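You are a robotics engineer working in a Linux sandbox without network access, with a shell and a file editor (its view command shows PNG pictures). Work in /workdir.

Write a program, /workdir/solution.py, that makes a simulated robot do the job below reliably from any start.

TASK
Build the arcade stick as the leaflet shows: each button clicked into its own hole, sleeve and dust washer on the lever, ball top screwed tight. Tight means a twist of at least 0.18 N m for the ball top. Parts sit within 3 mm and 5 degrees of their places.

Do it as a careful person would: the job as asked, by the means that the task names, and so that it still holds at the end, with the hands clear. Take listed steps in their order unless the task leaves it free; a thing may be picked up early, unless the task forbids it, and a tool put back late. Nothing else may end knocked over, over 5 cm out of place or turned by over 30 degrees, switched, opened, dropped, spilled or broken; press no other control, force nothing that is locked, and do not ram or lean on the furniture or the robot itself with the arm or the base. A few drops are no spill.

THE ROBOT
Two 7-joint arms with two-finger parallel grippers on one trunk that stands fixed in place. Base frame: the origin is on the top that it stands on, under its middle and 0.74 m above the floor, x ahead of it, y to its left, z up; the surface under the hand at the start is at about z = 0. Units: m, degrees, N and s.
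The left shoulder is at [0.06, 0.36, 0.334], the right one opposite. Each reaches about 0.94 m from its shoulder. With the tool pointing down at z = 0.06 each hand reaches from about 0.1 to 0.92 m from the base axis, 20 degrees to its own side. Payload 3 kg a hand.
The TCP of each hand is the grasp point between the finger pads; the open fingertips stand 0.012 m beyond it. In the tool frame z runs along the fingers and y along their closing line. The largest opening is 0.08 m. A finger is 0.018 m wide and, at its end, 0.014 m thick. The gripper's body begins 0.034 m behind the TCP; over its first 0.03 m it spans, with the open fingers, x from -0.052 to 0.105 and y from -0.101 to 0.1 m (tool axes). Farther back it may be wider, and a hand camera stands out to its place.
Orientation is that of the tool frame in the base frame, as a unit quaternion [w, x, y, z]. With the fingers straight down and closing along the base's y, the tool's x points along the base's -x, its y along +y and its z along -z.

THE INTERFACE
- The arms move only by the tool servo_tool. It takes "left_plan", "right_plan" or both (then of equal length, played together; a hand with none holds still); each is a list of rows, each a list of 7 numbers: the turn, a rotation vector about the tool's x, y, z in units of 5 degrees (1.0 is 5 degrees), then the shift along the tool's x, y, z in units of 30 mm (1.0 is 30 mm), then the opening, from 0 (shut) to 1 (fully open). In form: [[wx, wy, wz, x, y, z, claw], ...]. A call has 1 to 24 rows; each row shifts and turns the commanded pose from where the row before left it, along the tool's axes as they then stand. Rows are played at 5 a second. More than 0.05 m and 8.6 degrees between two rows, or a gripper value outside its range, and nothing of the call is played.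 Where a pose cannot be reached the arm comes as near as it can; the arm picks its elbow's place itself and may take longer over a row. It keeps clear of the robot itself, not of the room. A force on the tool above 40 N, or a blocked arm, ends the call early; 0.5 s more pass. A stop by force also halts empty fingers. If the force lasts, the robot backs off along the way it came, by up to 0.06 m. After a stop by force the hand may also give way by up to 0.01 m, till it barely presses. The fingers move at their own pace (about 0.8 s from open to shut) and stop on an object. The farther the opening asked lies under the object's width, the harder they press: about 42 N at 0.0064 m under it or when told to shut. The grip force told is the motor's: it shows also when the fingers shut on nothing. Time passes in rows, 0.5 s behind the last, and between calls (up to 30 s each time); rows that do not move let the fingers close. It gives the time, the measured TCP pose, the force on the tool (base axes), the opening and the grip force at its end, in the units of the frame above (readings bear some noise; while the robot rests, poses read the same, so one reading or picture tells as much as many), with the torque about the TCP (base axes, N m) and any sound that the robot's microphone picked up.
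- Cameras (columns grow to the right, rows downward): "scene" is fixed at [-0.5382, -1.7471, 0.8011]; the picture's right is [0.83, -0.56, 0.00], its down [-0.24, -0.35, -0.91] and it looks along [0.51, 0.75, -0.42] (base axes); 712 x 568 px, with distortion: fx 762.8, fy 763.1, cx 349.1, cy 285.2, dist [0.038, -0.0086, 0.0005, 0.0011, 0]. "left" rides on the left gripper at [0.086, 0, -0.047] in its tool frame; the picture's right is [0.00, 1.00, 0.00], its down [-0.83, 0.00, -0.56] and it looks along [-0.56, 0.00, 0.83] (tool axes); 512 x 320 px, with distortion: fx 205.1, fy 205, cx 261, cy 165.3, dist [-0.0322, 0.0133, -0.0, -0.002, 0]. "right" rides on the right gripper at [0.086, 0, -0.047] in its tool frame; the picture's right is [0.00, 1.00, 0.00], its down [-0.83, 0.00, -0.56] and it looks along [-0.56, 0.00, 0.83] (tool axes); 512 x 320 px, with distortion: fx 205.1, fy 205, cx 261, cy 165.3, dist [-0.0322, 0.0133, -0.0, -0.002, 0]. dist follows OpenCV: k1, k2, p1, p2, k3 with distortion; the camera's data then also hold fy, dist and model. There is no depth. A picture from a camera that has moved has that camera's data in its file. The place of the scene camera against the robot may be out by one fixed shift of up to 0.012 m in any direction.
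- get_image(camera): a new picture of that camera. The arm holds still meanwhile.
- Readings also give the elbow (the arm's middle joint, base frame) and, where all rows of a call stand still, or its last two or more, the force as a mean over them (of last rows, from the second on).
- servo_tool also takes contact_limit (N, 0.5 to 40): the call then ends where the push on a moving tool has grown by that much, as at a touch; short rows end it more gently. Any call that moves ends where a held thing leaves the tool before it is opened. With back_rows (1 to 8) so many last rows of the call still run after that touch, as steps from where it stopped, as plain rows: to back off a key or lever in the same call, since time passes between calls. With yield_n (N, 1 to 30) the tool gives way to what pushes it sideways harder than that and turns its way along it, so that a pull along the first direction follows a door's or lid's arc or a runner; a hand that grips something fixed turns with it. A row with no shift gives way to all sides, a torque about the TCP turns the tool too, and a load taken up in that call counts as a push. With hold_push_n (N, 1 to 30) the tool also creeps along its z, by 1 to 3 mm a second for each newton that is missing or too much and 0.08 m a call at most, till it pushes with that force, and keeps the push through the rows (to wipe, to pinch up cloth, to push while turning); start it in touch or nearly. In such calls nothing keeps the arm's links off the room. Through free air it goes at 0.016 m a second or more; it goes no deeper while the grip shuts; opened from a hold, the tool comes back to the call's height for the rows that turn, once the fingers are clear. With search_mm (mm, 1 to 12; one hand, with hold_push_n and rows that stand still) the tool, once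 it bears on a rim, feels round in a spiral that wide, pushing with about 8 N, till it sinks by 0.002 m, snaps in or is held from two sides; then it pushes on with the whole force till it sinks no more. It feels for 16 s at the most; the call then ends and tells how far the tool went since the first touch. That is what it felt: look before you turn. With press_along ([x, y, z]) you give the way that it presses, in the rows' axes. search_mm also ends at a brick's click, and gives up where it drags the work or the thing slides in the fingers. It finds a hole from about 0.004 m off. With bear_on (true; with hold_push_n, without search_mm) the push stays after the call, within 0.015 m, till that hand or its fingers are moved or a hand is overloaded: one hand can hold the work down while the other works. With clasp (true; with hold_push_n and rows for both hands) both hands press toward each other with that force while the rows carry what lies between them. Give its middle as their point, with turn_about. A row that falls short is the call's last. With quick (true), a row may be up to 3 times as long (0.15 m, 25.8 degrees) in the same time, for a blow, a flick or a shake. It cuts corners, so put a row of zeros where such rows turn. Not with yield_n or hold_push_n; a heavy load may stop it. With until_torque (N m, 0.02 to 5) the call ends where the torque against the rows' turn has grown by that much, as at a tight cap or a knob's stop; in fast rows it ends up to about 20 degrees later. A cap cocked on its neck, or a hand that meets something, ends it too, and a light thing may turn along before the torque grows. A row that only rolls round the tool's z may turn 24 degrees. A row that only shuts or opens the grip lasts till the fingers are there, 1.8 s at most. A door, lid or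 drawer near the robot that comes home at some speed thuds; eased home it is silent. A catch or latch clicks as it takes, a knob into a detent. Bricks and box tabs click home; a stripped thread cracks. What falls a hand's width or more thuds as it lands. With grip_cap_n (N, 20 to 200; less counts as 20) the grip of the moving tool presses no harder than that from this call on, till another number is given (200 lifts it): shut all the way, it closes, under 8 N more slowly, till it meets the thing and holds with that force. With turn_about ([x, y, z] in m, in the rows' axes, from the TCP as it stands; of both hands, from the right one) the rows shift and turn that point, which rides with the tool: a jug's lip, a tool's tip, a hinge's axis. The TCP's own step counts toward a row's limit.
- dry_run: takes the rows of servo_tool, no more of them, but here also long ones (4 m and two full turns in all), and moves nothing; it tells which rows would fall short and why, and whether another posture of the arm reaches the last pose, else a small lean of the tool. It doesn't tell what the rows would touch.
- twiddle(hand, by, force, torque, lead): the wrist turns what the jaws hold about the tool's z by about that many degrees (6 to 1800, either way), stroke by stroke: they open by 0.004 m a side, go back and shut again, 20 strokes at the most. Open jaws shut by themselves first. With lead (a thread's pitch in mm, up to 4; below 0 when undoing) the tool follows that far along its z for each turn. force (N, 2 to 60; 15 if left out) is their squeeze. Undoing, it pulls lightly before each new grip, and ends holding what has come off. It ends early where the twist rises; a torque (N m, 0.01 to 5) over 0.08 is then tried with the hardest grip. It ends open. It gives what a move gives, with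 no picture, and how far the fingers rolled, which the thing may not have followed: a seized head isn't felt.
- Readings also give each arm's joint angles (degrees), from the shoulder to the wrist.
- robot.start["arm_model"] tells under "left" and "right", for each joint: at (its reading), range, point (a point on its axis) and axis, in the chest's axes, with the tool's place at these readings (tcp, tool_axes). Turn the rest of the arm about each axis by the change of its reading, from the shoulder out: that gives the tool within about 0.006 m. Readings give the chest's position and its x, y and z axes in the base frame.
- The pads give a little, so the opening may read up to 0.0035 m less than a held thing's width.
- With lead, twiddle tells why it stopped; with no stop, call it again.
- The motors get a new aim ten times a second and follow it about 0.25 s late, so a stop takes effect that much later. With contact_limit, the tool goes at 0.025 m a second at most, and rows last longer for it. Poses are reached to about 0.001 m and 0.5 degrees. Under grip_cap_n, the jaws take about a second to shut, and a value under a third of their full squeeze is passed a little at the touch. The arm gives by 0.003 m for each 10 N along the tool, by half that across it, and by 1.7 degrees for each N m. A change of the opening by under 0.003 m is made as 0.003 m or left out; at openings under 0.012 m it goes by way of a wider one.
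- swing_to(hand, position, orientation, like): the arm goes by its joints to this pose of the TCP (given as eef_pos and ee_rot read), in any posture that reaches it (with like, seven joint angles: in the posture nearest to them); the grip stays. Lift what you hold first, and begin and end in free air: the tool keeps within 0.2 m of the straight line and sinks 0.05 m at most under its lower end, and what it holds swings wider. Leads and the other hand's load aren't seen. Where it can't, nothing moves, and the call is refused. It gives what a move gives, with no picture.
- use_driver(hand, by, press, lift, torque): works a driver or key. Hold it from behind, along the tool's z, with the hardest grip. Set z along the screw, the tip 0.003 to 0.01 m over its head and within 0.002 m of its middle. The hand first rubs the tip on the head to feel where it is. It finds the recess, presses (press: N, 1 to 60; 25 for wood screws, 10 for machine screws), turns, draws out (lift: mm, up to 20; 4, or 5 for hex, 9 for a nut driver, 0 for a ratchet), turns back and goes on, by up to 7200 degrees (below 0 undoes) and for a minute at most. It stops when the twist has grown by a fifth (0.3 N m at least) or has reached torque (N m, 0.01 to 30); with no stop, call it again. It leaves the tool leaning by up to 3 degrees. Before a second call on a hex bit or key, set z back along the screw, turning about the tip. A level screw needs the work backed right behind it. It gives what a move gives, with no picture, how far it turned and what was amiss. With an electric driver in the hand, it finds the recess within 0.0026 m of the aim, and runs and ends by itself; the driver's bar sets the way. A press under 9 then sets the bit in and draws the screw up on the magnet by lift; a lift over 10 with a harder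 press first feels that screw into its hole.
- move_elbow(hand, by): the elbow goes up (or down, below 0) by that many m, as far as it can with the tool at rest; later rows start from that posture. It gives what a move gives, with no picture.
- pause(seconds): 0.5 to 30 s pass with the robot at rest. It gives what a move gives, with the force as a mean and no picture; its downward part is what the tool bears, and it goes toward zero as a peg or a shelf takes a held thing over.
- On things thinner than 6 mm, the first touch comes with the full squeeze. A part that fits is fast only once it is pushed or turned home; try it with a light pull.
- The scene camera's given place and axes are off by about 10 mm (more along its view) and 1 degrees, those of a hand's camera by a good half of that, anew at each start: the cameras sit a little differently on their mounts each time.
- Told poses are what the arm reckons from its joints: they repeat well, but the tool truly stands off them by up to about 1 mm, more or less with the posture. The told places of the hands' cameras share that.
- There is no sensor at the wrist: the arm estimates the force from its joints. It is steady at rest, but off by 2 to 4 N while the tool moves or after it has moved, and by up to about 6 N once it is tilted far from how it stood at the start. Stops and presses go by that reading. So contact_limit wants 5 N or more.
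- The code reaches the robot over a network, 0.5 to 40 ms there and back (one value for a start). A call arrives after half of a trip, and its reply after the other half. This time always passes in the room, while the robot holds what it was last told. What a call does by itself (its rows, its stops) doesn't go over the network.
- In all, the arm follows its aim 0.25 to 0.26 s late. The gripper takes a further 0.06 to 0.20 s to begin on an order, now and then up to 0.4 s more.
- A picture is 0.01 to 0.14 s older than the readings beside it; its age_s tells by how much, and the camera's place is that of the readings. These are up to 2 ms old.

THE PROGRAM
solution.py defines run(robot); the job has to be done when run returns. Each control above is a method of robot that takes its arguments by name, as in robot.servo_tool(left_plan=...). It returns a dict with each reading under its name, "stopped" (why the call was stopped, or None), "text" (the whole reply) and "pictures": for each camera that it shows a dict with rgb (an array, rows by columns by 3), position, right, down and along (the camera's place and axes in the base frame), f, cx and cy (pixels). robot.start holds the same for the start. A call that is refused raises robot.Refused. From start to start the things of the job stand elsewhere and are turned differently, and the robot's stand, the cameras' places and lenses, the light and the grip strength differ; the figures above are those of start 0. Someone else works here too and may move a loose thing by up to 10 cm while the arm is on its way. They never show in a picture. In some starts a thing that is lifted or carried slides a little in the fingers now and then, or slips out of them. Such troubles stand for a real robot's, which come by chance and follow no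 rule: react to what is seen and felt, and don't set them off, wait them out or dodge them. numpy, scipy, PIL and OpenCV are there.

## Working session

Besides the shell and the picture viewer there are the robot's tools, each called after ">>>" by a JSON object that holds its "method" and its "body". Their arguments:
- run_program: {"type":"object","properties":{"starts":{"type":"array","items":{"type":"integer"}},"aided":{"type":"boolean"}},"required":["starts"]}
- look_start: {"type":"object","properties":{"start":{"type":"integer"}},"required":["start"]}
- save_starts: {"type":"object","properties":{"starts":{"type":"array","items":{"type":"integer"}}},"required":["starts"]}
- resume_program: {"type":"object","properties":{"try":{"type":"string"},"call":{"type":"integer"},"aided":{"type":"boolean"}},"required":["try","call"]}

Start 0 reads:
time: 0.0
left_eef_pos: [0.5532, -0.0871, 0.3164]
left_ee_rot: [0.0, 0.0, 1.0, 0.0]
left_ft_force: [0.0, 0.0, 0.0]
left_ft_torque: [0.0, 0.0, 0.0]
left_gripper_width: 0.08
left_grip_force: 0.1
left_joint angles: [37.4, 21.5, 5.7, 91.7, -2.3, 66.9, 43.6]
left_elbow: [0.2078, 0.2369, 0.5979]
right_eef_pos: [0.0693, -0.78, 0.2827]
right_ee_rot: [0.0, 0.0, 1.0, 0.0]
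right_ft_force: [0.0, 0.0, 0.0]
right_ft_torque: [0.0, 0.0, 0.0]
right_gripper_width: 0.08
right_grip_force: 0.0
right_joint angles: [-84.7, -18.5, -4.0, 146.3, -1.6, 52.2, -87.5]
right_elbow: [0.0521, -0.3379, 0.6599]
chest position: [-0.0, -0.0001, 0.334]
chest axes: [[1.0, 0.0004, 0.0], [-0.0004, 1.0, 0.0], [0.0, 0.0, 1.0]]
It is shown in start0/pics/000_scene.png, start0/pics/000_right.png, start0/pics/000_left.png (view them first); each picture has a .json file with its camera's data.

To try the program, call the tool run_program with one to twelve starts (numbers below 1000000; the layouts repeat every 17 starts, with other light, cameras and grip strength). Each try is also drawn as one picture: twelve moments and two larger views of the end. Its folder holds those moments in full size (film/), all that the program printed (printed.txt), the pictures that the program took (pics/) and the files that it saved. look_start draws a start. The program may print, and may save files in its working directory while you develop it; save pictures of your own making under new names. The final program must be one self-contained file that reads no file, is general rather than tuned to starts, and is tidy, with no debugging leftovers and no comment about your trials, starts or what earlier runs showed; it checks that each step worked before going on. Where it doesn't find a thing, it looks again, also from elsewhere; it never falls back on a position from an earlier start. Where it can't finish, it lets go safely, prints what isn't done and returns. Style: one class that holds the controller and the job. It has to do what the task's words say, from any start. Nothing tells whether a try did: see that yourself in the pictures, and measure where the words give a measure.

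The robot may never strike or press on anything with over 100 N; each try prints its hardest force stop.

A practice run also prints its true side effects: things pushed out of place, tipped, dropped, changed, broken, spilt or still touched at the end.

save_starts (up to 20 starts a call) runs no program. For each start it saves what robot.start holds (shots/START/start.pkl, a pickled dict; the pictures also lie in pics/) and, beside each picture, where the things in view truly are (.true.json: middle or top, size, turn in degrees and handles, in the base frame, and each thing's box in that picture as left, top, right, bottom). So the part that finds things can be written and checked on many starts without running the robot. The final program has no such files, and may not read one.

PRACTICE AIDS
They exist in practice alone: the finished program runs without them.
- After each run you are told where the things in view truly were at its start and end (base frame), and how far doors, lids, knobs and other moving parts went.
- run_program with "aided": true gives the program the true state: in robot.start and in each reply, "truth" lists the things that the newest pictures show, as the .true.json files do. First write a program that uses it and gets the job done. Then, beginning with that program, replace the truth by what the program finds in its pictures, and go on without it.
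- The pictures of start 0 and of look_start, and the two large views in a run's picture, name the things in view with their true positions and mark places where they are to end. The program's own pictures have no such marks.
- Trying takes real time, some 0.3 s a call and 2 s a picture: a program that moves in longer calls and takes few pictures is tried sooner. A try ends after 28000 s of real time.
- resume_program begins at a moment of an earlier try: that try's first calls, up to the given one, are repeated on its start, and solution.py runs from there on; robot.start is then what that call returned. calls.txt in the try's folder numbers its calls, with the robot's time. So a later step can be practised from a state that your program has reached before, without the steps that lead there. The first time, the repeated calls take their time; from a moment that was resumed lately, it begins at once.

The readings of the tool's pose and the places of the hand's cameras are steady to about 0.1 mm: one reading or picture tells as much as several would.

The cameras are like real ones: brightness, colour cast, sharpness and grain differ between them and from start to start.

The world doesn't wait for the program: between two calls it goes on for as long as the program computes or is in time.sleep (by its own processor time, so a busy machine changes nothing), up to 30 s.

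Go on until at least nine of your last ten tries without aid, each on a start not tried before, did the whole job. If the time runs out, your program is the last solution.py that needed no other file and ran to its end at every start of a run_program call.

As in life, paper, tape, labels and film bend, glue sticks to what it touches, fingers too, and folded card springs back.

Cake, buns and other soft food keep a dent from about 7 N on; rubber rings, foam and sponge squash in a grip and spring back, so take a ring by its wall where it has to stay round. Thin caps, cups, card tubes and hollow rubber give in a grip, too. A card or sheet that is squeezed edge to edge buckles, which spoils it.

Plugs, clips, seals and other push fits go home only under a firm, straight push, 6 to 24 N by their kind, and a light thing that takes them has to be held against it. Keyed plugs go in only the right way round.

```bash
cd /workdir && ls -laR . | head -50 && cat start0/pics/*.json
```

```text
.:
total 16
drwxr-xr-x  4 agent agent 4096 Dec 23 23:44 .
drwxr-xr-x 22 root  root  4096 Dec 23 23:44 ..
drwxr-xr-x  2 agent agent 4096 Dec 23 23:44 pics
drwxr-xr-x  3 agent agent 4096 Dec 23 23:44 start0

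./pics:
total 8
drwxr-xr-x 2 agent agent 4096 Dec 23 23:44 .
drwxr-xr-x 4 agent agent 4096 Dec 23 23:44 ..

./start0:
total 12
drwxr-xr-x 3 agent agent 4096 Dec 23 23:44 .
drwxr-xr-x 4 agent agent 4096 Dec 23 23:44 ..
drwxr-xr-x 2 agent agent 4096 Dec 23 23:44 pics

./start0/pics:
total 1172
drwxr-xr-x 2 agent agent   4096 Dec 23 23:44 .
drwxr-xr-x 3 agent agent   4096 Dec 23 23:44 ..
-rw-r--r-- 1 agent agent    273 Jan  1  1970 000_left.json
-rw-r--r-- 1 agent agent 233064 Jan  1  1970 000_left.png
-rw-r--r-- 1 agent agent    270 Jan  1  1970 000_right.json
-rw-r--r-- 1 agent agent 260819 Jan  1  1970 000_right.png
-rw-r--r-- 1 agent agent    277 Jan  1  1970 000_scene.json
-rw-r--r-- 1 agent agent 681154 Jan  1  1970 000_scene.png
{"position": [0.4671, -0.0866, 0.3643], "right": [-0.0015, 1.0, -0.0015], "down": [0.8267, 0.002, 0.5626], "along": [0.5626, -0.0004, -0.8267], "f": 205.1, "cx": 261.0, "cy": 165.3, "fy": 205.0, "dist": [-0.0322, 0.0133, -0.0, -0.002, 0], "model": "radial", "age_s": 0.108}{"position": [-0.0166, -0.7801, 0.33], "right": [-0.0002, 1.0, -0.002], "down": [0.827, 0.0013, 0.5622], "along": [0.5622, -0.0016, -0.827], "f": 205.1, "cx": 261.0, "cy": 165.3, "fy": 205.0, "dist": [-0.0322, 0.0133, -0.0, -0.002, 0], "model": "radial", "age_s": 0.097}{"position": [-0.5382, -1.7471, 0.8011], "right": [0.8276, -0.5613, 0.0], "down": [-0.2354, -0.3471, -0.9078], "along": [0.5095, 0.7513, -0.4194], "f": 762.8, "cx": 349.1, "cy": 285.2, "fy": 763.1, "dist": [0.038, -0.0086, 0.0005, 0.0011, 0], "model": "radial", "age_s": 0.094}
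```

View /workdir/start0/pics/000_scene.png

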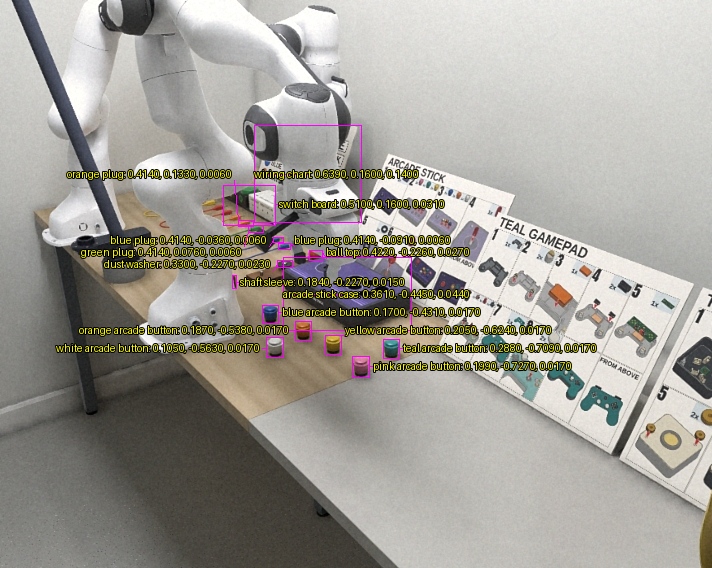

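View /workdir/start0/pics/000_left.png

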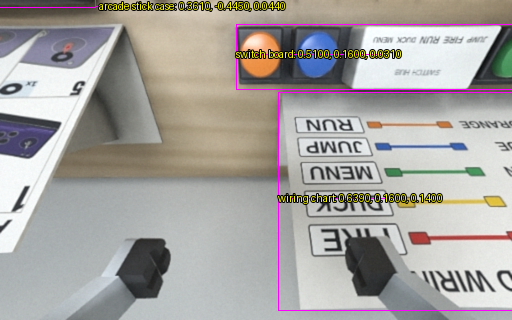

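View /workdir/start0/pics/000_right.png

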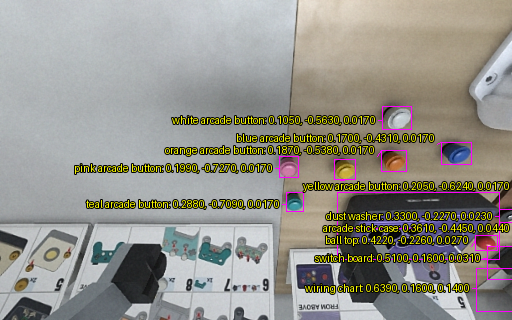

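>>> {"method": "save_starts", "body": {"starts": [0,1,2,3,4,5,6,7,8,9,10,11,12,13,14,15,16]}}

```text
shots/0: start.pkl, pics/000_scene.true.json, pics/000_right.true.json, pics/000_left.true.json
shots/1: start.pkl, pics/000_scene.true.json, pics/000_right.true.json, pics/000_left.true.json
shots/2: start.pkl, pics/000_scene.true.json, pics/000_right.true.json, pics/000_left.true.json
shots/3: start.pkl, pics/000_scene.true.json, pics/000_right.true.json, pics/000_left.true.json
shots/4: start.pkl, pics/000_scene.true.json, pics/000_right.true.json, pics/000_left.true.json
shots/5: start.pkl, pics/000_scene.true.json, pics/000_right.true.json, pics/000_left.true.json
shots/6: start.pkl, pics/000_scene.true.json, pics/000_right.true.json, pics/000_left.true.json
shots/7: start.pkl, pics/000_scene.true.json, pics/000_right.true.json, pics/000_left.true.json
shots/8: start.pkl, pics/000_scene.true.json, pics/000_right.true.json, pics/000_left.true.json
shots/9: start.pkl, pics/000_scene.true.json, pics/000_right.true.json, pics/000_left.true.json
shots/10: start.pkl, pics/000_scene.true.json, pics/000_right.true.json, pics/000_left.true.json
shots/11: start.pkl, pics/000_scene.true.json, pics/000_right.true.json, pics/000_left.true.json
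shots/12: start.pkl, pics/000_scene.true.json, pics/000_right.true.json, pics/000_left.true.json
shots/13: start.pkl, pics/000_scene.true.json, pics/000_right.true.json, pics/000_left.true.json
shots/14: start.pkl, pics/000_scene.true.json, pics/000_right.true.json, pics/000_left.true.json
shots/15: start.pkl, pics/000_scene.true.json, pics/000_right.true.json, pics/000_left.true.json
shots/16: start.pkl, pics/000_scene.true.json, pics/000_right.true.json, pics/000_left.true.json
```

```bash
cd /workdir && nproc && free -g && python3 -c "
import sys, numpy, scipy, cv2, PIL
print(sys.version, numpy.__version__, scipy.__version__, cv2.__version__, PIL.__version__)"; pip list 2>/dev/null
```

```text
2
               total        used        free      shared  buff/cache   available
Mem:               3           0           3           0           0           3
Swap:              0           0           0
3.13.15 (main, Aug  5 2026, 12:25:43) [GCC 15.3.0] 2.3.5 1.16.1 4.12.0 12.3.0
```

```bash
cd /workdir && ls shots/0 shots/0/pics && cat shots/0/pics/000_scene.true.json && python3 -c "
import pickle
s=pickle.load(open('shots/0/start.pkl','rb'))
for k,v in s.items():
    if k!='pictures': print(k,':',v)
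for k,v in s['pictures'].items():
    print(k,{a:(b if a!='rgb' else b.shape) for a,b in v.items()})
"
```

```text
shots/0:
pics
start.pkl

shots/0/pics:
000_left.json
000_left.png
000_left.true.json
000_right.json
000_right.png
000_right.true.json
000_scene.json
000_scene.png
000_scene.true.json
{"time_s": 0.0, "things": [{"name": "arcade stick case", "centre": [0.361, -0.445, 0.044], "size": [0.28, 0.17, 0.088], "yaw": -88.0, "tilt": 0, "foot_top_z": [0.0, 0.088], "box": [283, 257, 411, 330]}, {"name": "shaft sleeve", "centre": [0.184, -0.227, 0.015], "size": [0.014, 0.014, 0.03], "yaw": 22.0, "tilt": 0, "foot_top_z": [0.0, 0.03], "box": [232, 275, 236, 288]}, {"name": "dust washer", "centre": [0.33, -0.227, 0.023], "size": [0.038, 0.038, 0.002], "yaw": 91.0, "tilt": 0, "foot_top_z": [0.022, 0.024], "box": [277, 260, 292, 267]}, {"name": "orange arcade button", "centre": [0.187, -0.538, 0.017], "size": [0.034, 0.034, 0.033], "yaw": 84.0, "tilt": 0, "foot_top_z": [0.0, 0.033], "box": [295, 321, 311, 340]}, {"name": "pink arcade button", "centre": [0.199, -0.727, 0.017], "size": [0.034, 0.034, 0.033], "yaw": -146.0, "tilt": 0, "foot_top_z": [0.0, 0.033], "box": [352, 356, 369, 377]}, {"name": "white arcade button", "centre": [0.105, -0.563, 0.017], "size": [0.034, 0.034, 0.033], "yaw": -47.0, "tilt": 0, "foot_top_z": [0.0, 0.033], "box": [266, 337, 283, 357]}, {"name": "teal arcade button", "centre": [0.288, -0.709, 0.017], "size": [0.034, 0.034, 0.033], "yaw": 31.0, "tilt": 0, "foot_top_z": [0.0, 0.033], "box": [383, 339, 399, 358]}, {"name": "blue arcade button", "centre": [0.17, -0.431, 0.017], "size": [0.034, 0.034, 0.033], "yaw": 142.0, "tilt": 0, "foot_top_z": [0.0, 0.033], "box": [262, 305, 278, 323]}, {"name": "yellow arcade button", "centre": [0.205, -0.624, 0.017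], "size": [0.034, 0.034, 0.033], "yaw": -78.0, "tilt": 0, "foot_top_z": [0.0, 0.033], "box": [325, 335, 341, 354]}, {"name": "ball top", "centre": [0.422, -0.226, 0.027], "size": [0.035, 0.035, 0.034], "yaw": 162.0, "tilt": 0, "foot_top_z": [0.01, 0.044], "box": [309, 250, 322, 260]}, {"name": "blue plug", "centre": [0.414, -0.091, 0.006], "size": [0.012, 0.012, 0.05], "yaw": 90.0, "tilt": 90, "foot_top_z": [0.0, 0.012], "box": [278, 243, 290, 249]}, {"name": "wiring chart", "centre": [0.639, 0.16, 0.14], "size": [0.42, 0.15, 0.279], "yaw": -90.0, "tilt": 0, "foot_top_z": [0.0, 0.279], "box": [254, 125, 361, 222]}, {"name": "blue plug", "centre": [0.414, -0.036, 0.006], "size": [0.012, 0.012, 0.05], "yaw": 90.0, "tilt": 90, "foot_top_z": [0.0, 0.012], "box": [273, 237, 283, 242]}, {"name": "green plug", "centre": [0.414, 0.076, 0.006], "size": [0.012, 0.012, 0.05], "yaw": 90.0, "tilt": 90, "foot_top_z": [0.0, 0.012], "box": [248, 225, 263, 232]}, {"name": "switch board", "centre": [0.51, 0.16, 0.031], "size": [0.56, 0.08, 0.062], "yaw": -90.0, "tilt": 0, "foot_top_z": [0.0, 0.062], "box": [223, 185, 275, 225]}, {"name": "orange plug", "centre": [0.414, 0.133, 0.006], "size": [0.012, 0.012, 0.05], "yaw": 90.0, "tilt": 90, "foot_top_z": [0.0, 0.012], "box": [238, 220, 253, 226]}]}stopped : None
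text : time: 0.0
left_eef_pos: [0.5532, -0.0871, 0.3164]
left_ee_rot: [0.0, 0.0, 1.0, 0.0]
left_ft_force: [0.0, 0.0, 0.0]
left_ft_torque: [0.0, 0.0, 0.0]
left_gripper_width: 0.08
left_grip_force: 0.1
left_joint angles: [37.4, 21.5, 5.7, 91.7, -2.3, 66.9, 43.6]
left_elbow: [0.2078, 0.2369, 0.5979]
right_eef_pos: [0.0693, -0.78, 0.2827]
right_ee_rot: [0.0, 0.0, 1.0, 0.0]
right_ft_force: [0.0, 0.0, 0.0]
right_ft_torque: [0.0, 0.0, 0.0]
right_gripper_width: 0.08
right_grip_force: 0.0
right_joint angles: [-84.7, -18.5, -4.0, 146.3, -1.6, 52.2, -87.5]
right_elbow: [0.0521, -0.3379, 0.6599]
chest position: [-0.0, -0.0001, 0.334]
chest axes: [[1.0, 0.0004, 0.0], [-0.0004, 1.0, 0.0], [0.0, 0.0, 1.0]]
time : 0.0
left_eef_pos : [0.5532, -0.0871, 0.3164]
left_ee_rot : [0.0, 0.0, 1.0, 0.0]
left_ft_force : [0.0, 0.0, 0.0]
left_ft_torque : [0.0, 0.0, 0.0]
left_gripper_width : 0.08
left_grip_force : 0.1
left_joint angles : [37.4, 21.5, 5.7, 91.7, -2.3, 66.9, 43.6]
left_elbow : [0.2078, 0.2369, 0.5979]
right_eef_pos : [0.0693, -0.78, 0.2827]
right_ee_rot : [0.0, 0.0, 1.0, 0.0]
right_ft_force : [0.0, 0.0, 0.0]
right_ft_torque : [0.0, 0.0, 0.0]
right_gripper_width : 0.08
right_grip_force : 0.0
right_joint angles : [-84.7, -18.5, -4.0, 146.3, -1.6, 52.2, -87.5]
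right_elbow : [0.0521, -0.3379, 0.6599]
chest position : [-0.0, -0.0001, 0.334]
chest axes : [[1.0, 0.0004, 0.0], [-0.0004, 1.0, 0.0], [0.0, 0.0, 1.0]]
arm_model : {'left': {'at': [37.38, 21.46, 5.71, 91.74, -2.25, 66.88, 43.6], 'range': [[-164.0, 164.0], [-99.0, 99.0], [-164.0, 164.0], [6.0, 174.0], [-164.0, 164.0], [-33.0, 179.0], [-209.0, 119.0]], 'point': [[0.06, 0.36, 0.0], [0.06, 0.36, 0.0], [0.1519, 0.2898, 0.2941], [0.2076, 0.2369, 0.2641], [0.4892, -0.0265, 0.1893], [0.4892, -0.0265, 0.1893], [0.5529, -0.0872, 0.0823]], 'axis': [[0.0, 0.0, -1.0], [0.6071, 0.7946, 0.0], [-0.2907, 0.2221, -0.9307], [0.6776, 0.7345, -0.0364], [-0.6663, 0.6342, 0.3922], [0.6893, 0.7244, -0.0002], [-0.0002, 0.0004, 1.0]], 'slides': [False, False, False, False, False, False, False], 'tcp': [0.5529, -0.0873, -0.0177], 'tool_axes': [[-1.0, -0.0004, -0.0002], [-0.0004, 1.0, -0.0004], [0.0002, -0.0004, -1.0]]}, 'right': {'at': [-84.69, -18.54, -4.03, 146.28, -1.61, 52.19, -87.48], 'range': [[-164.0, 164.0], [-99.0, 99.0], [-164.0, 164.0], [6.0, 174.0], [-164.0, 164.0], [-33.0, 179.0], [-209.0, 119.0]], 'point': [[0.06, -0.36, 0.0], [0.06, -0.36, 0.0], [0.0507, -0.2599, 0.2996], [0.0521, -0.3382, 0.3258], [0.0651, -0.692, 0.1558], [0.0651, -0.692, 0.1558], [0.0689, -0.78, 0.0488]], 'axis': [[0.0, 0.0, 1.0], [0.9957, 0.0926, 0.0], [-0.0294, 0.3166, 0.9481], [0.9994, 0.0259, 0.0224], [0.0342, -0.7897, -0.6125], [0.9991, 0.0432, 0.0001], [0.0001, -0.0007, -1.0]], 'slides': [False, False, False, False, False, False, False], 'tcp': [0.069, -0.7801, -0.0512], 'tool_axes': [[-1.0, 0.0008, -0.0001], [0.0008, 1.0, -0.0007], [0.0001, -0.0007, -1.0]]}}
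scene {'position': array([-0.5382, -1.7471,  0.8011]), 'right': array([ 0.8276, -0.5613,  0.    ]), 'down': array([-0.2354, -0.3471, -0.9078]), 'along': array([ 0.5095,  0.7513, -0.4194]), 'f': 762.8, 'cx': 349.1, 'cy': 285.2, 'fy': 763.1, 'dist': array([ 0.038 , -0.0086,  0.0005,  0.0011,  0.    ]), 'model': 'radial', 'age_s': 0.094, 'rgb': (568, 712, 3)}
right {'position': array([-0.0166, -0.7801,  0.33  ]), 'right': array([-2.e-04,  1.e+00, -2.e-03]), 'down': array([0.827 , 0.0013, 0.5622]), 'along': array([ 0.5622, -0.0016, -0.827 ]), 'f': 205.1, 'cx': 261.0, 'cy': 165.3, 'fy': 205.0, 'dist': array([-0.0322,  0.0133, -0.    , -0.002 ,  0.    ]), 'model': 'radial', 'age_s': 0.097, 'rgb': (320, 512, 3)}
left {'position': array([ 0.4671, -0.0866,  0.3643]), 'right': array([-0.0015,  1.    , -0.0015]), 'down': array([0.8267, 0.002 , 0.5626]), 'along': array([ 5.626e-01, -4.000e-04, -8.267e-01]), 'f': 205.1, 'cx': 261.0, 'cy': 165.3, 'fy': 205.0, 'dist': array([-0.0322,  0.0133, -0.    , -0.002 ,  0.    ]), 'model': 'radial', 'age_s': 0.108, 'rgb': (320, 512, 3)}
```

```bash
cd /workdir && mkdir -p dev view && cat > dev/mont.py <<'E'
import cv2, numpy as np, sys
def mont(ims, cols, scale=1.0, labels=None):
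    ims=[cv2.resize(i,None,fx=scale,fy=scale,interpolation=cv2.INTER_CUBIC if scale>1 else cv2.INTER_AREA) if scale!=1 else i.copy() for i in ims]
    h=max(i.shape[0] for i in ims); w=max(i.shape[1] for i in ims)
    rows=(len(ims)+cols-1)//cols
    M=np.zeros((rows*h,cols*w,3),np.uint8)
    for k,i in enumerate(ims):
        if i.ndim==2: i=cv2.cvtColor(i,cv2.COLOR_GRAY2BGR)
        i=np.ascontiguousarray(i)
        if labels: cv2.putText(i,str(labels[k]),(4,16),cv2.FONT_HERSHEY_SIMPLEX,0.55,(0,0,255),2)
        r,c=divmod(k,cols); M[r*h:r*h+i.shape[0],c*w:c*w+i.shape[1]]=i
    return M
E
python3 -c "
import sys; sys.path.insert(0,'dev')
from mont import *
for n,rg in enumerate([range(0,6),range(6,12),range(12,17)]):
    cv2.imwrite(f'view/scenes{n}.png',mont([cv2.imread(f'shots/{i}/pics/000_scene.png') for i in rg],3,0.9,list(rg)))
"
```

```text
(no output)
```

View /workdir/view/scenes0.png

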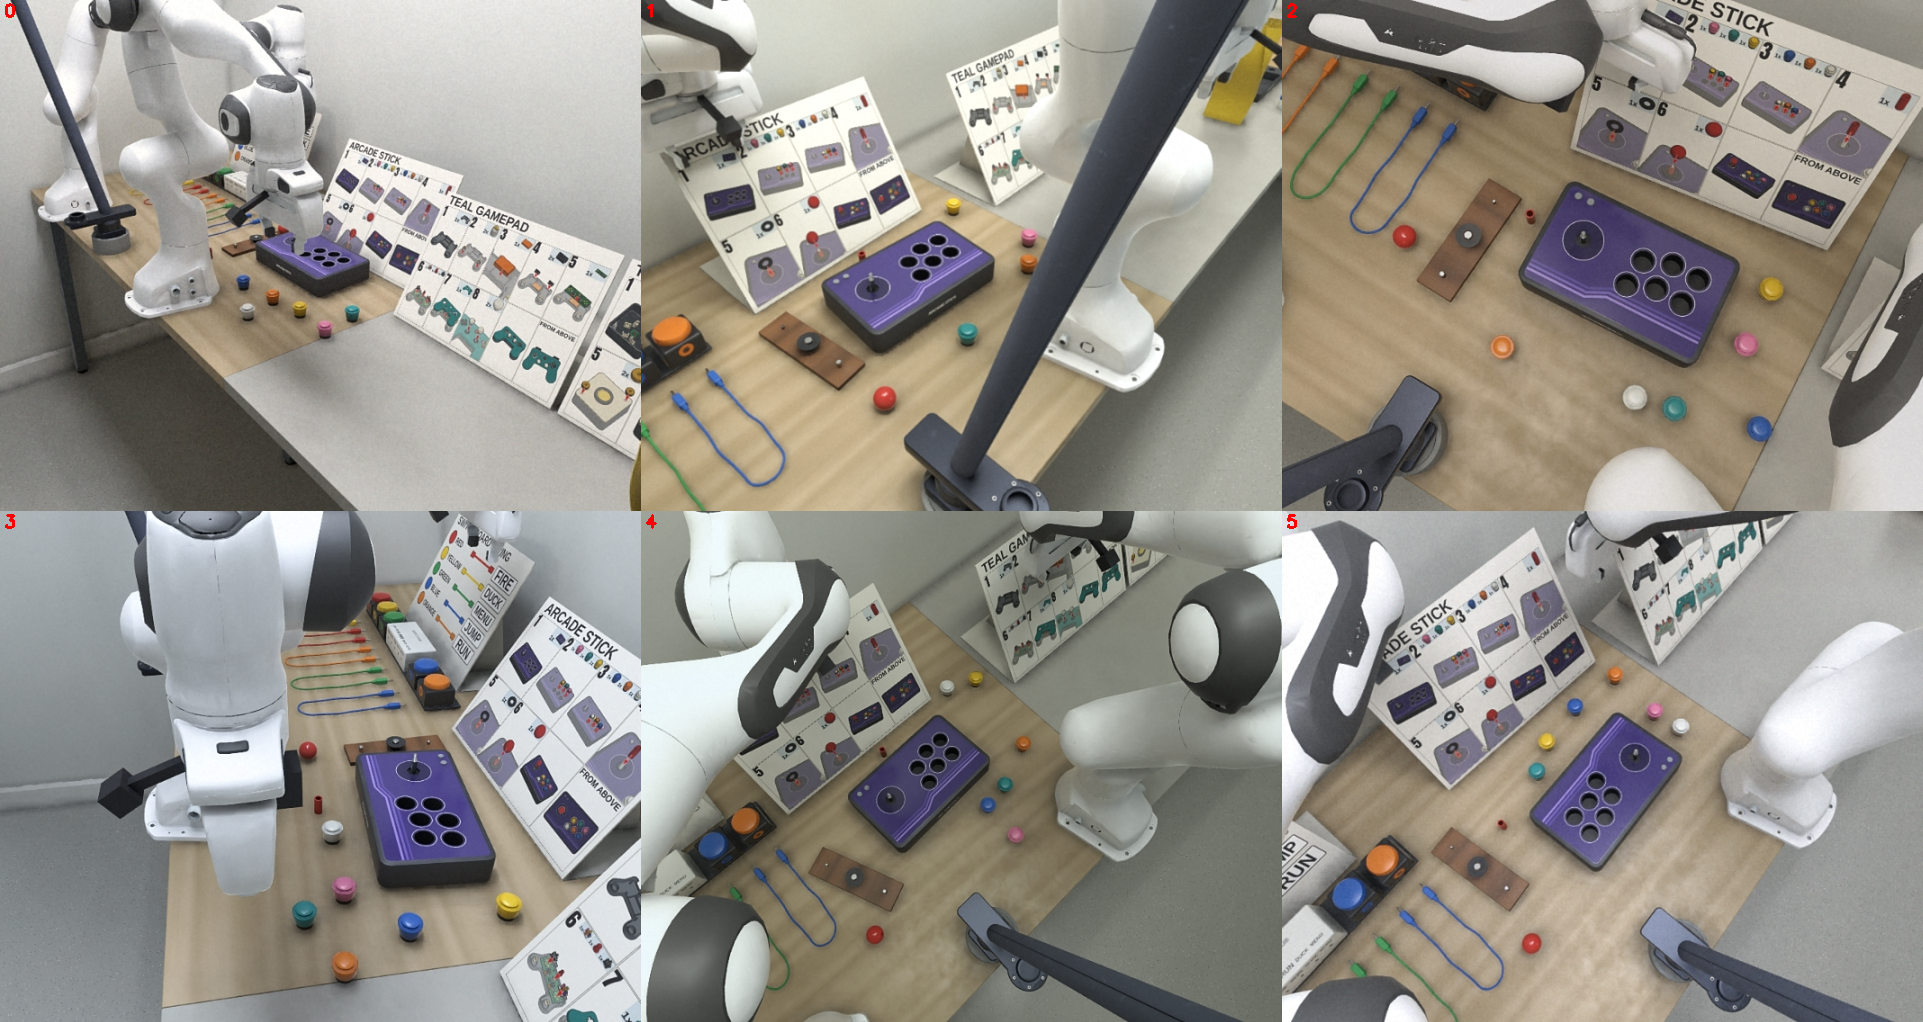

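View /workdir/view/scenes1.png

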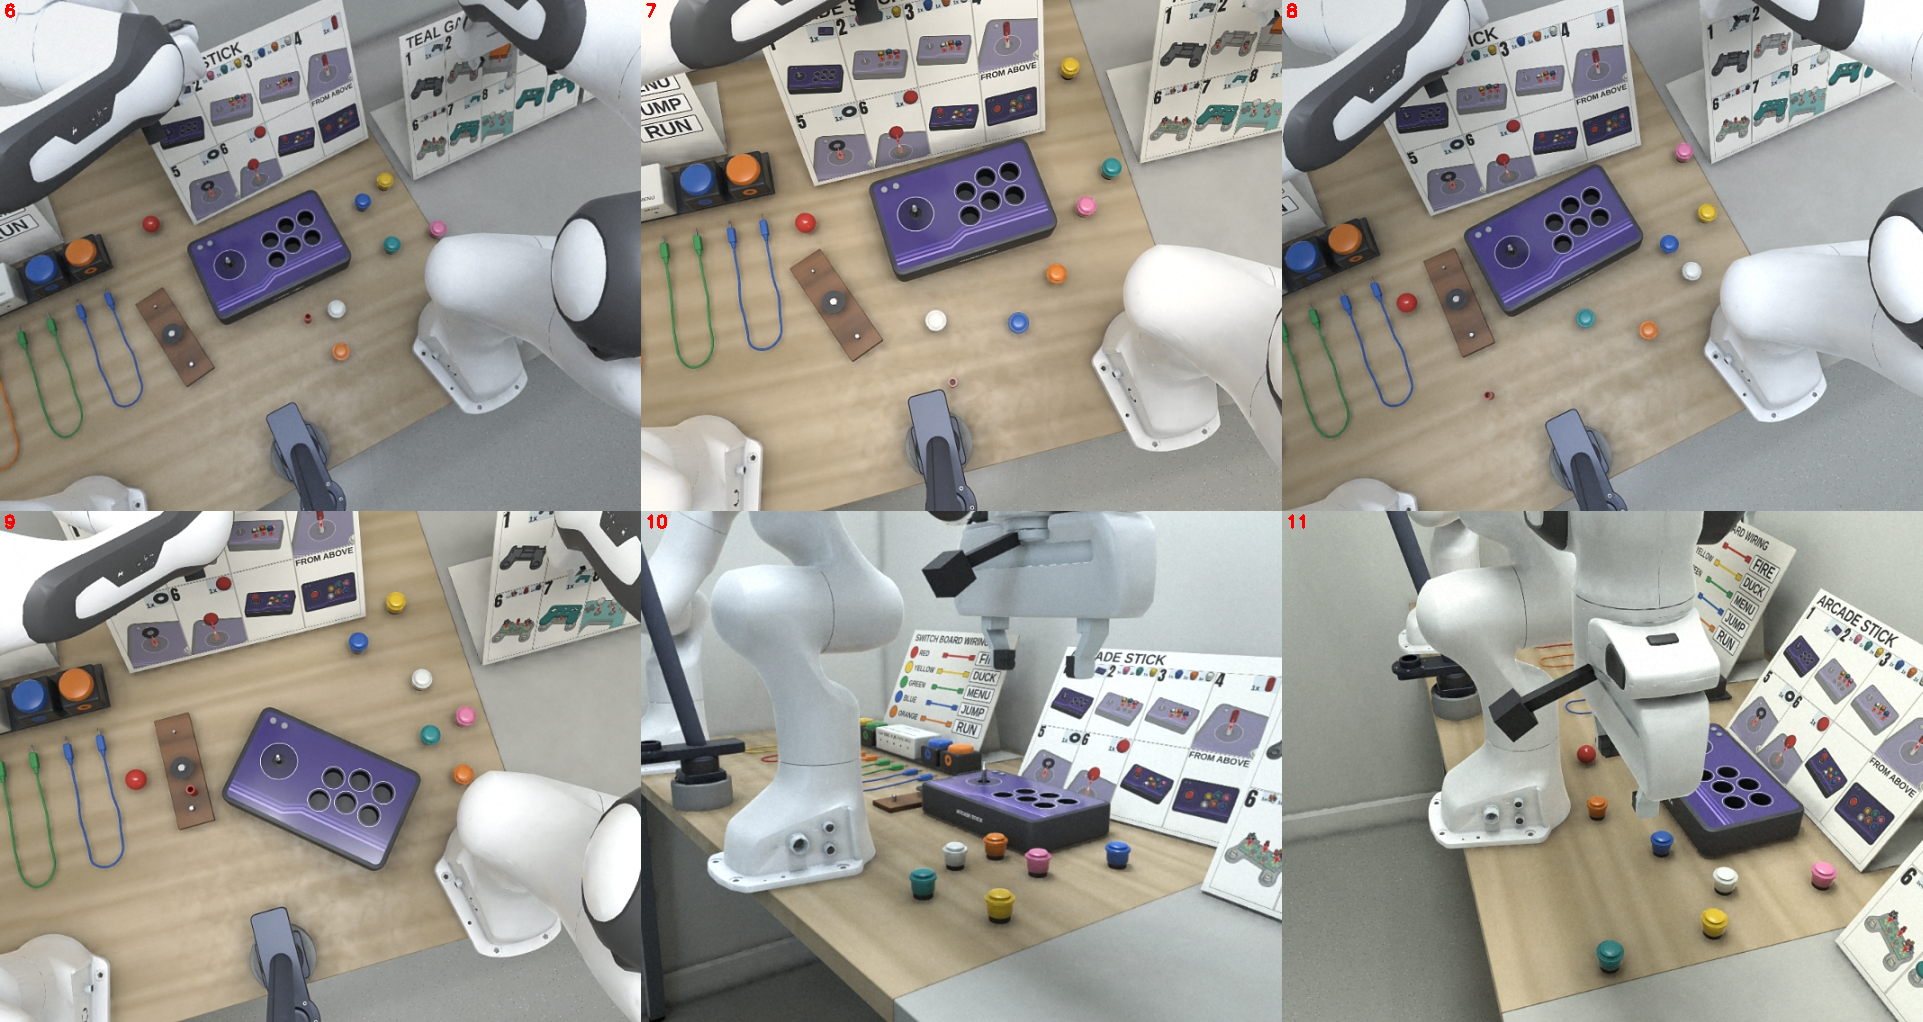

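View /workdir/view/scenes2.png

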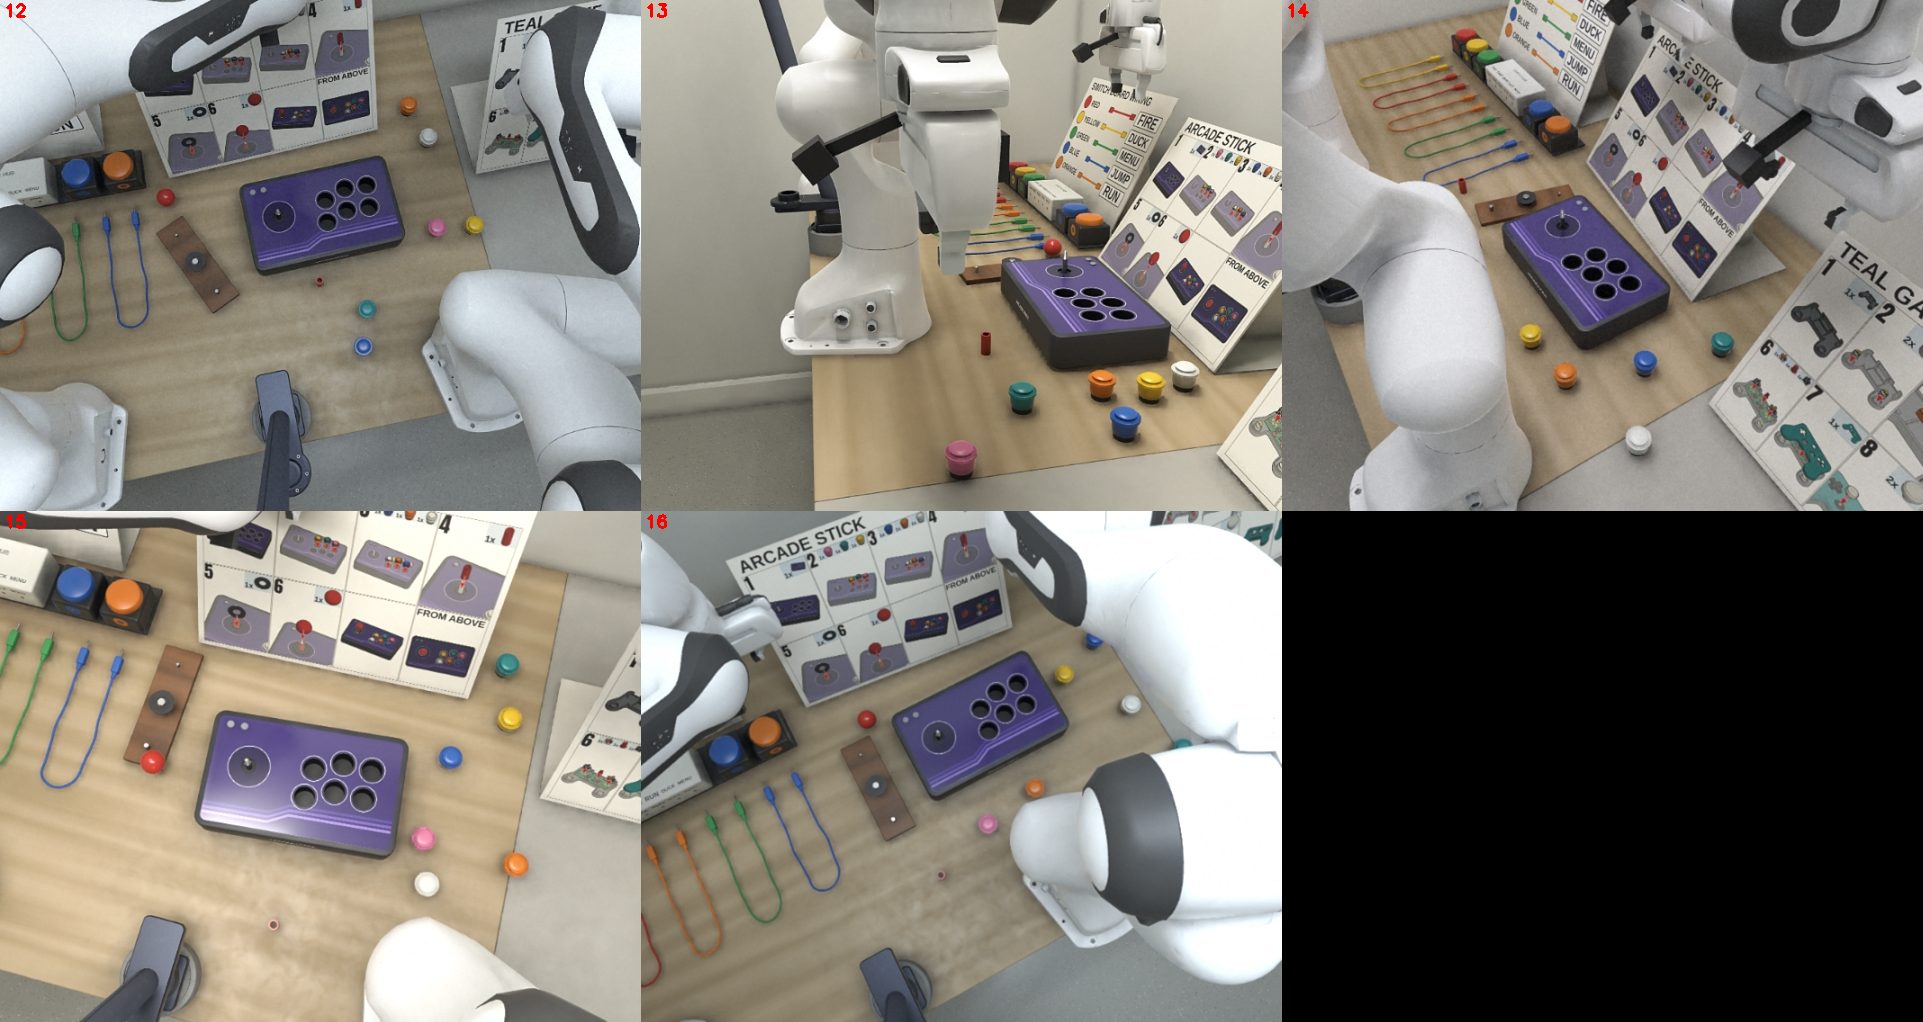

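```bash
cd /workdir && python3 -c "
import pickle, json
for i in range(17):
    s=pickle.load(open(f'shots/{i}/start.pkl','rb'))
    T={}
    for c in ['scene','left','right']:
        for t in json.load(open(f'shots/{i}/pics/000_{c}.true.json'))['things']:
            T[t['name']]=t
    print(i,'L',s['left_eef_pos'],s['left_ee_rot'],'R',s['right_eef_pos'],s['right_ee_rot'], 'f',s['pictures']['right']['f'],s['pictures']['right']['rgb'].shape)
    print('   ', '; '.join(f\"{n.replace(' arcade button','').replace('arcade stick ','')} {t['centre']}\"+(f\" yaw {t['yaw']}\" if 'case' in n or 'board' in n else '')+(f\" tilt {t['tilt']}\" if t['tilt'] else '') for n,t in sorted(T.items()) if 'plug' not in n and 'chart' not in n))
"
python3 -c "
import cv2
a=cv2.imread('shots/2/pics/000_scene.png')[0:300,300:712]
b=cv2.imread('shots/10/pics/000_scene.png')[140:380,400:712]
import sys; sys.path.insert(0,'dev')
from mont import *
cv2.imwrite('view/a.png',mont([a,b],2,2.3))
"
```

```text
0 L [0.5532, -0.0871, 0.3164] [0.0, 0.0, 1.0, 0.0] R [0.0693, -0.78, 0.2827] [0.0, 0.0, 1.0, 0.0] f 205.1 (320, 512, 3)
    case [0.361, -0.445, 0.044] yaw -88.0; ball top [0.422, -0.226, 0.027]; blue [0.17, -0.431, 0.017]; dust washer [0.33, -0.227, 0.023]; orange [0.187, -0.538, 0.017]; pink [0.199, -0.727, 0.017]; shaft sleeve [0.184, -0.227, 0.015]; switch board [0.51, 0.16, 0.031] yaw -90.0; teal [0.288, -0.709, 0.017]; white [0.105, -0.563, 0.017]; yellow [0.205, -0.624, 0.017]
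1 L [0.5977, -0.0684, 0.2615] [0.0, 0.0, 1.0, 0.0] R [0.0691, -0.7799, 0.2979] [0.0, 0.0, 1.0, 0.0] f 205.1 (320, 512, 3)Traceback (most recent call last):
  File "<string>", line 10, in <module>
    print('   ', '; '.join(f"{n.replace(' arcade button','').replace('arcade stick ','')} {t['centre']}"+(f" yaw {t['yaw']}" if 'case' in n or 'board' in n else '')+(f" tilt {t['tilt']}" if t['tilt'] else '') for n,t in sorted(T.items()) if 'plug' not in n and 'chart' not in n))
                 ~~~~~~~~~^^^^^^^^^^^^^^^^^^^^^^^^^^^^^^^^^^^^^^^^^^^^^^^^^^^^^^^^^^^^^^^^^^^^^^^^^^^^^^^^^^^^^^^^^^^^^^^^^^^^^^^^^^^^^^^^^^^^^^^^^^^^^^^^^^^^^^^^^^^^^^^^^^^^^^^^^^^^^^^^^^^^^^^^^^^^^^^^^^^^^^^^^^^^^^^^^^^^^^^^^^^^^^^^^^^^^^^^^^^^^^^^^^^^^^^^^^^^^^^^^^^^^^^^^^^^
  File "<string>", line 10, in <genexpr>
    print('   ', '; '.join(f"{n.replace(' arcade button','').replace('arcade stick ','')} {t['centre']}"+(f" yaw {t['yaw']}" if 'case' in n or 'board' in n else '')+(f" tilt {t['tilt']}" if t['tilt'] else '') for n,t in sorted(T.items()) if 'plug' not in n and 'chart' not in n))
                                                                                                                                                                                              ~^^^^^^^^
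KeyError: 'tilt'
```

View /workdir/view/a.png

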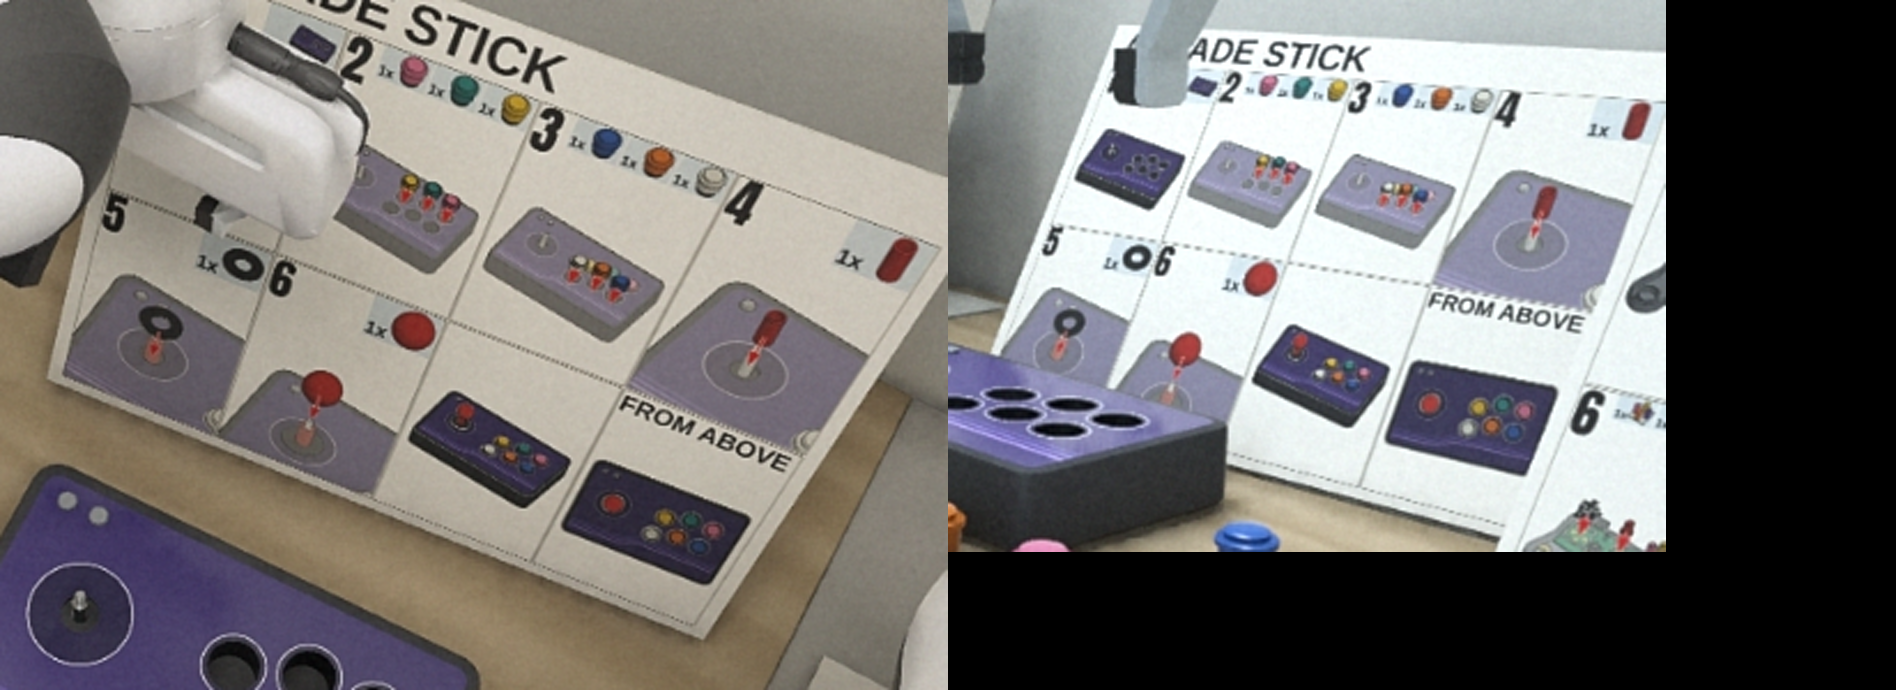

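>>> {"method": "look_start", "body": {"start": 15}}

```text
time: 0.0
left_eef_pos: [0.5675, 0.013, 0.2658]
left_ee_rot: [0.0, -0.001, 1.0, 0.0]
left_ft_force: [0.0, 0.0, 0.0]
left_ft_torque: [0.0, 0.0, 0.0]
left_gripper_width: 0.0801
left_grip_force: 0.0
left_joint angles: [30.3, 15.1, 4.4, 108.7, -1.4, 56.2, 35.3]
left_elbow: [0.196, 0.273, 0.6181]
right_eef_pos: [0.4471, -0.5176, 0.3062]
right_ee_rot: [0.0, 0.0, 1.0, 0.0]
right_ft_force: [0.0, 0.0, 0.0]
right_ft_torque: [0.0, 0.0, 0.0]
right_gripper_width: 0.0801
right_grip_force: 0.1
right_joint angles: [-22.7, -20.8, 0.5, 144.6, 0.2, 56.2, -22.4]
right_elbow: [0.0281, -0.3458, 0.659]
chest position: [-0.0, 0.0, 0.3342]
chest axes: [[1.0, 0.0004, 0.0], [-0.0004, 1.0, 0.0], [0.0, 0.0, 1.0]]
pictures: runs/002_start15/pics/000_scene.png, runs/002_start15/pics/000_right.png, runs/002_start15/pics/000_left.png
```

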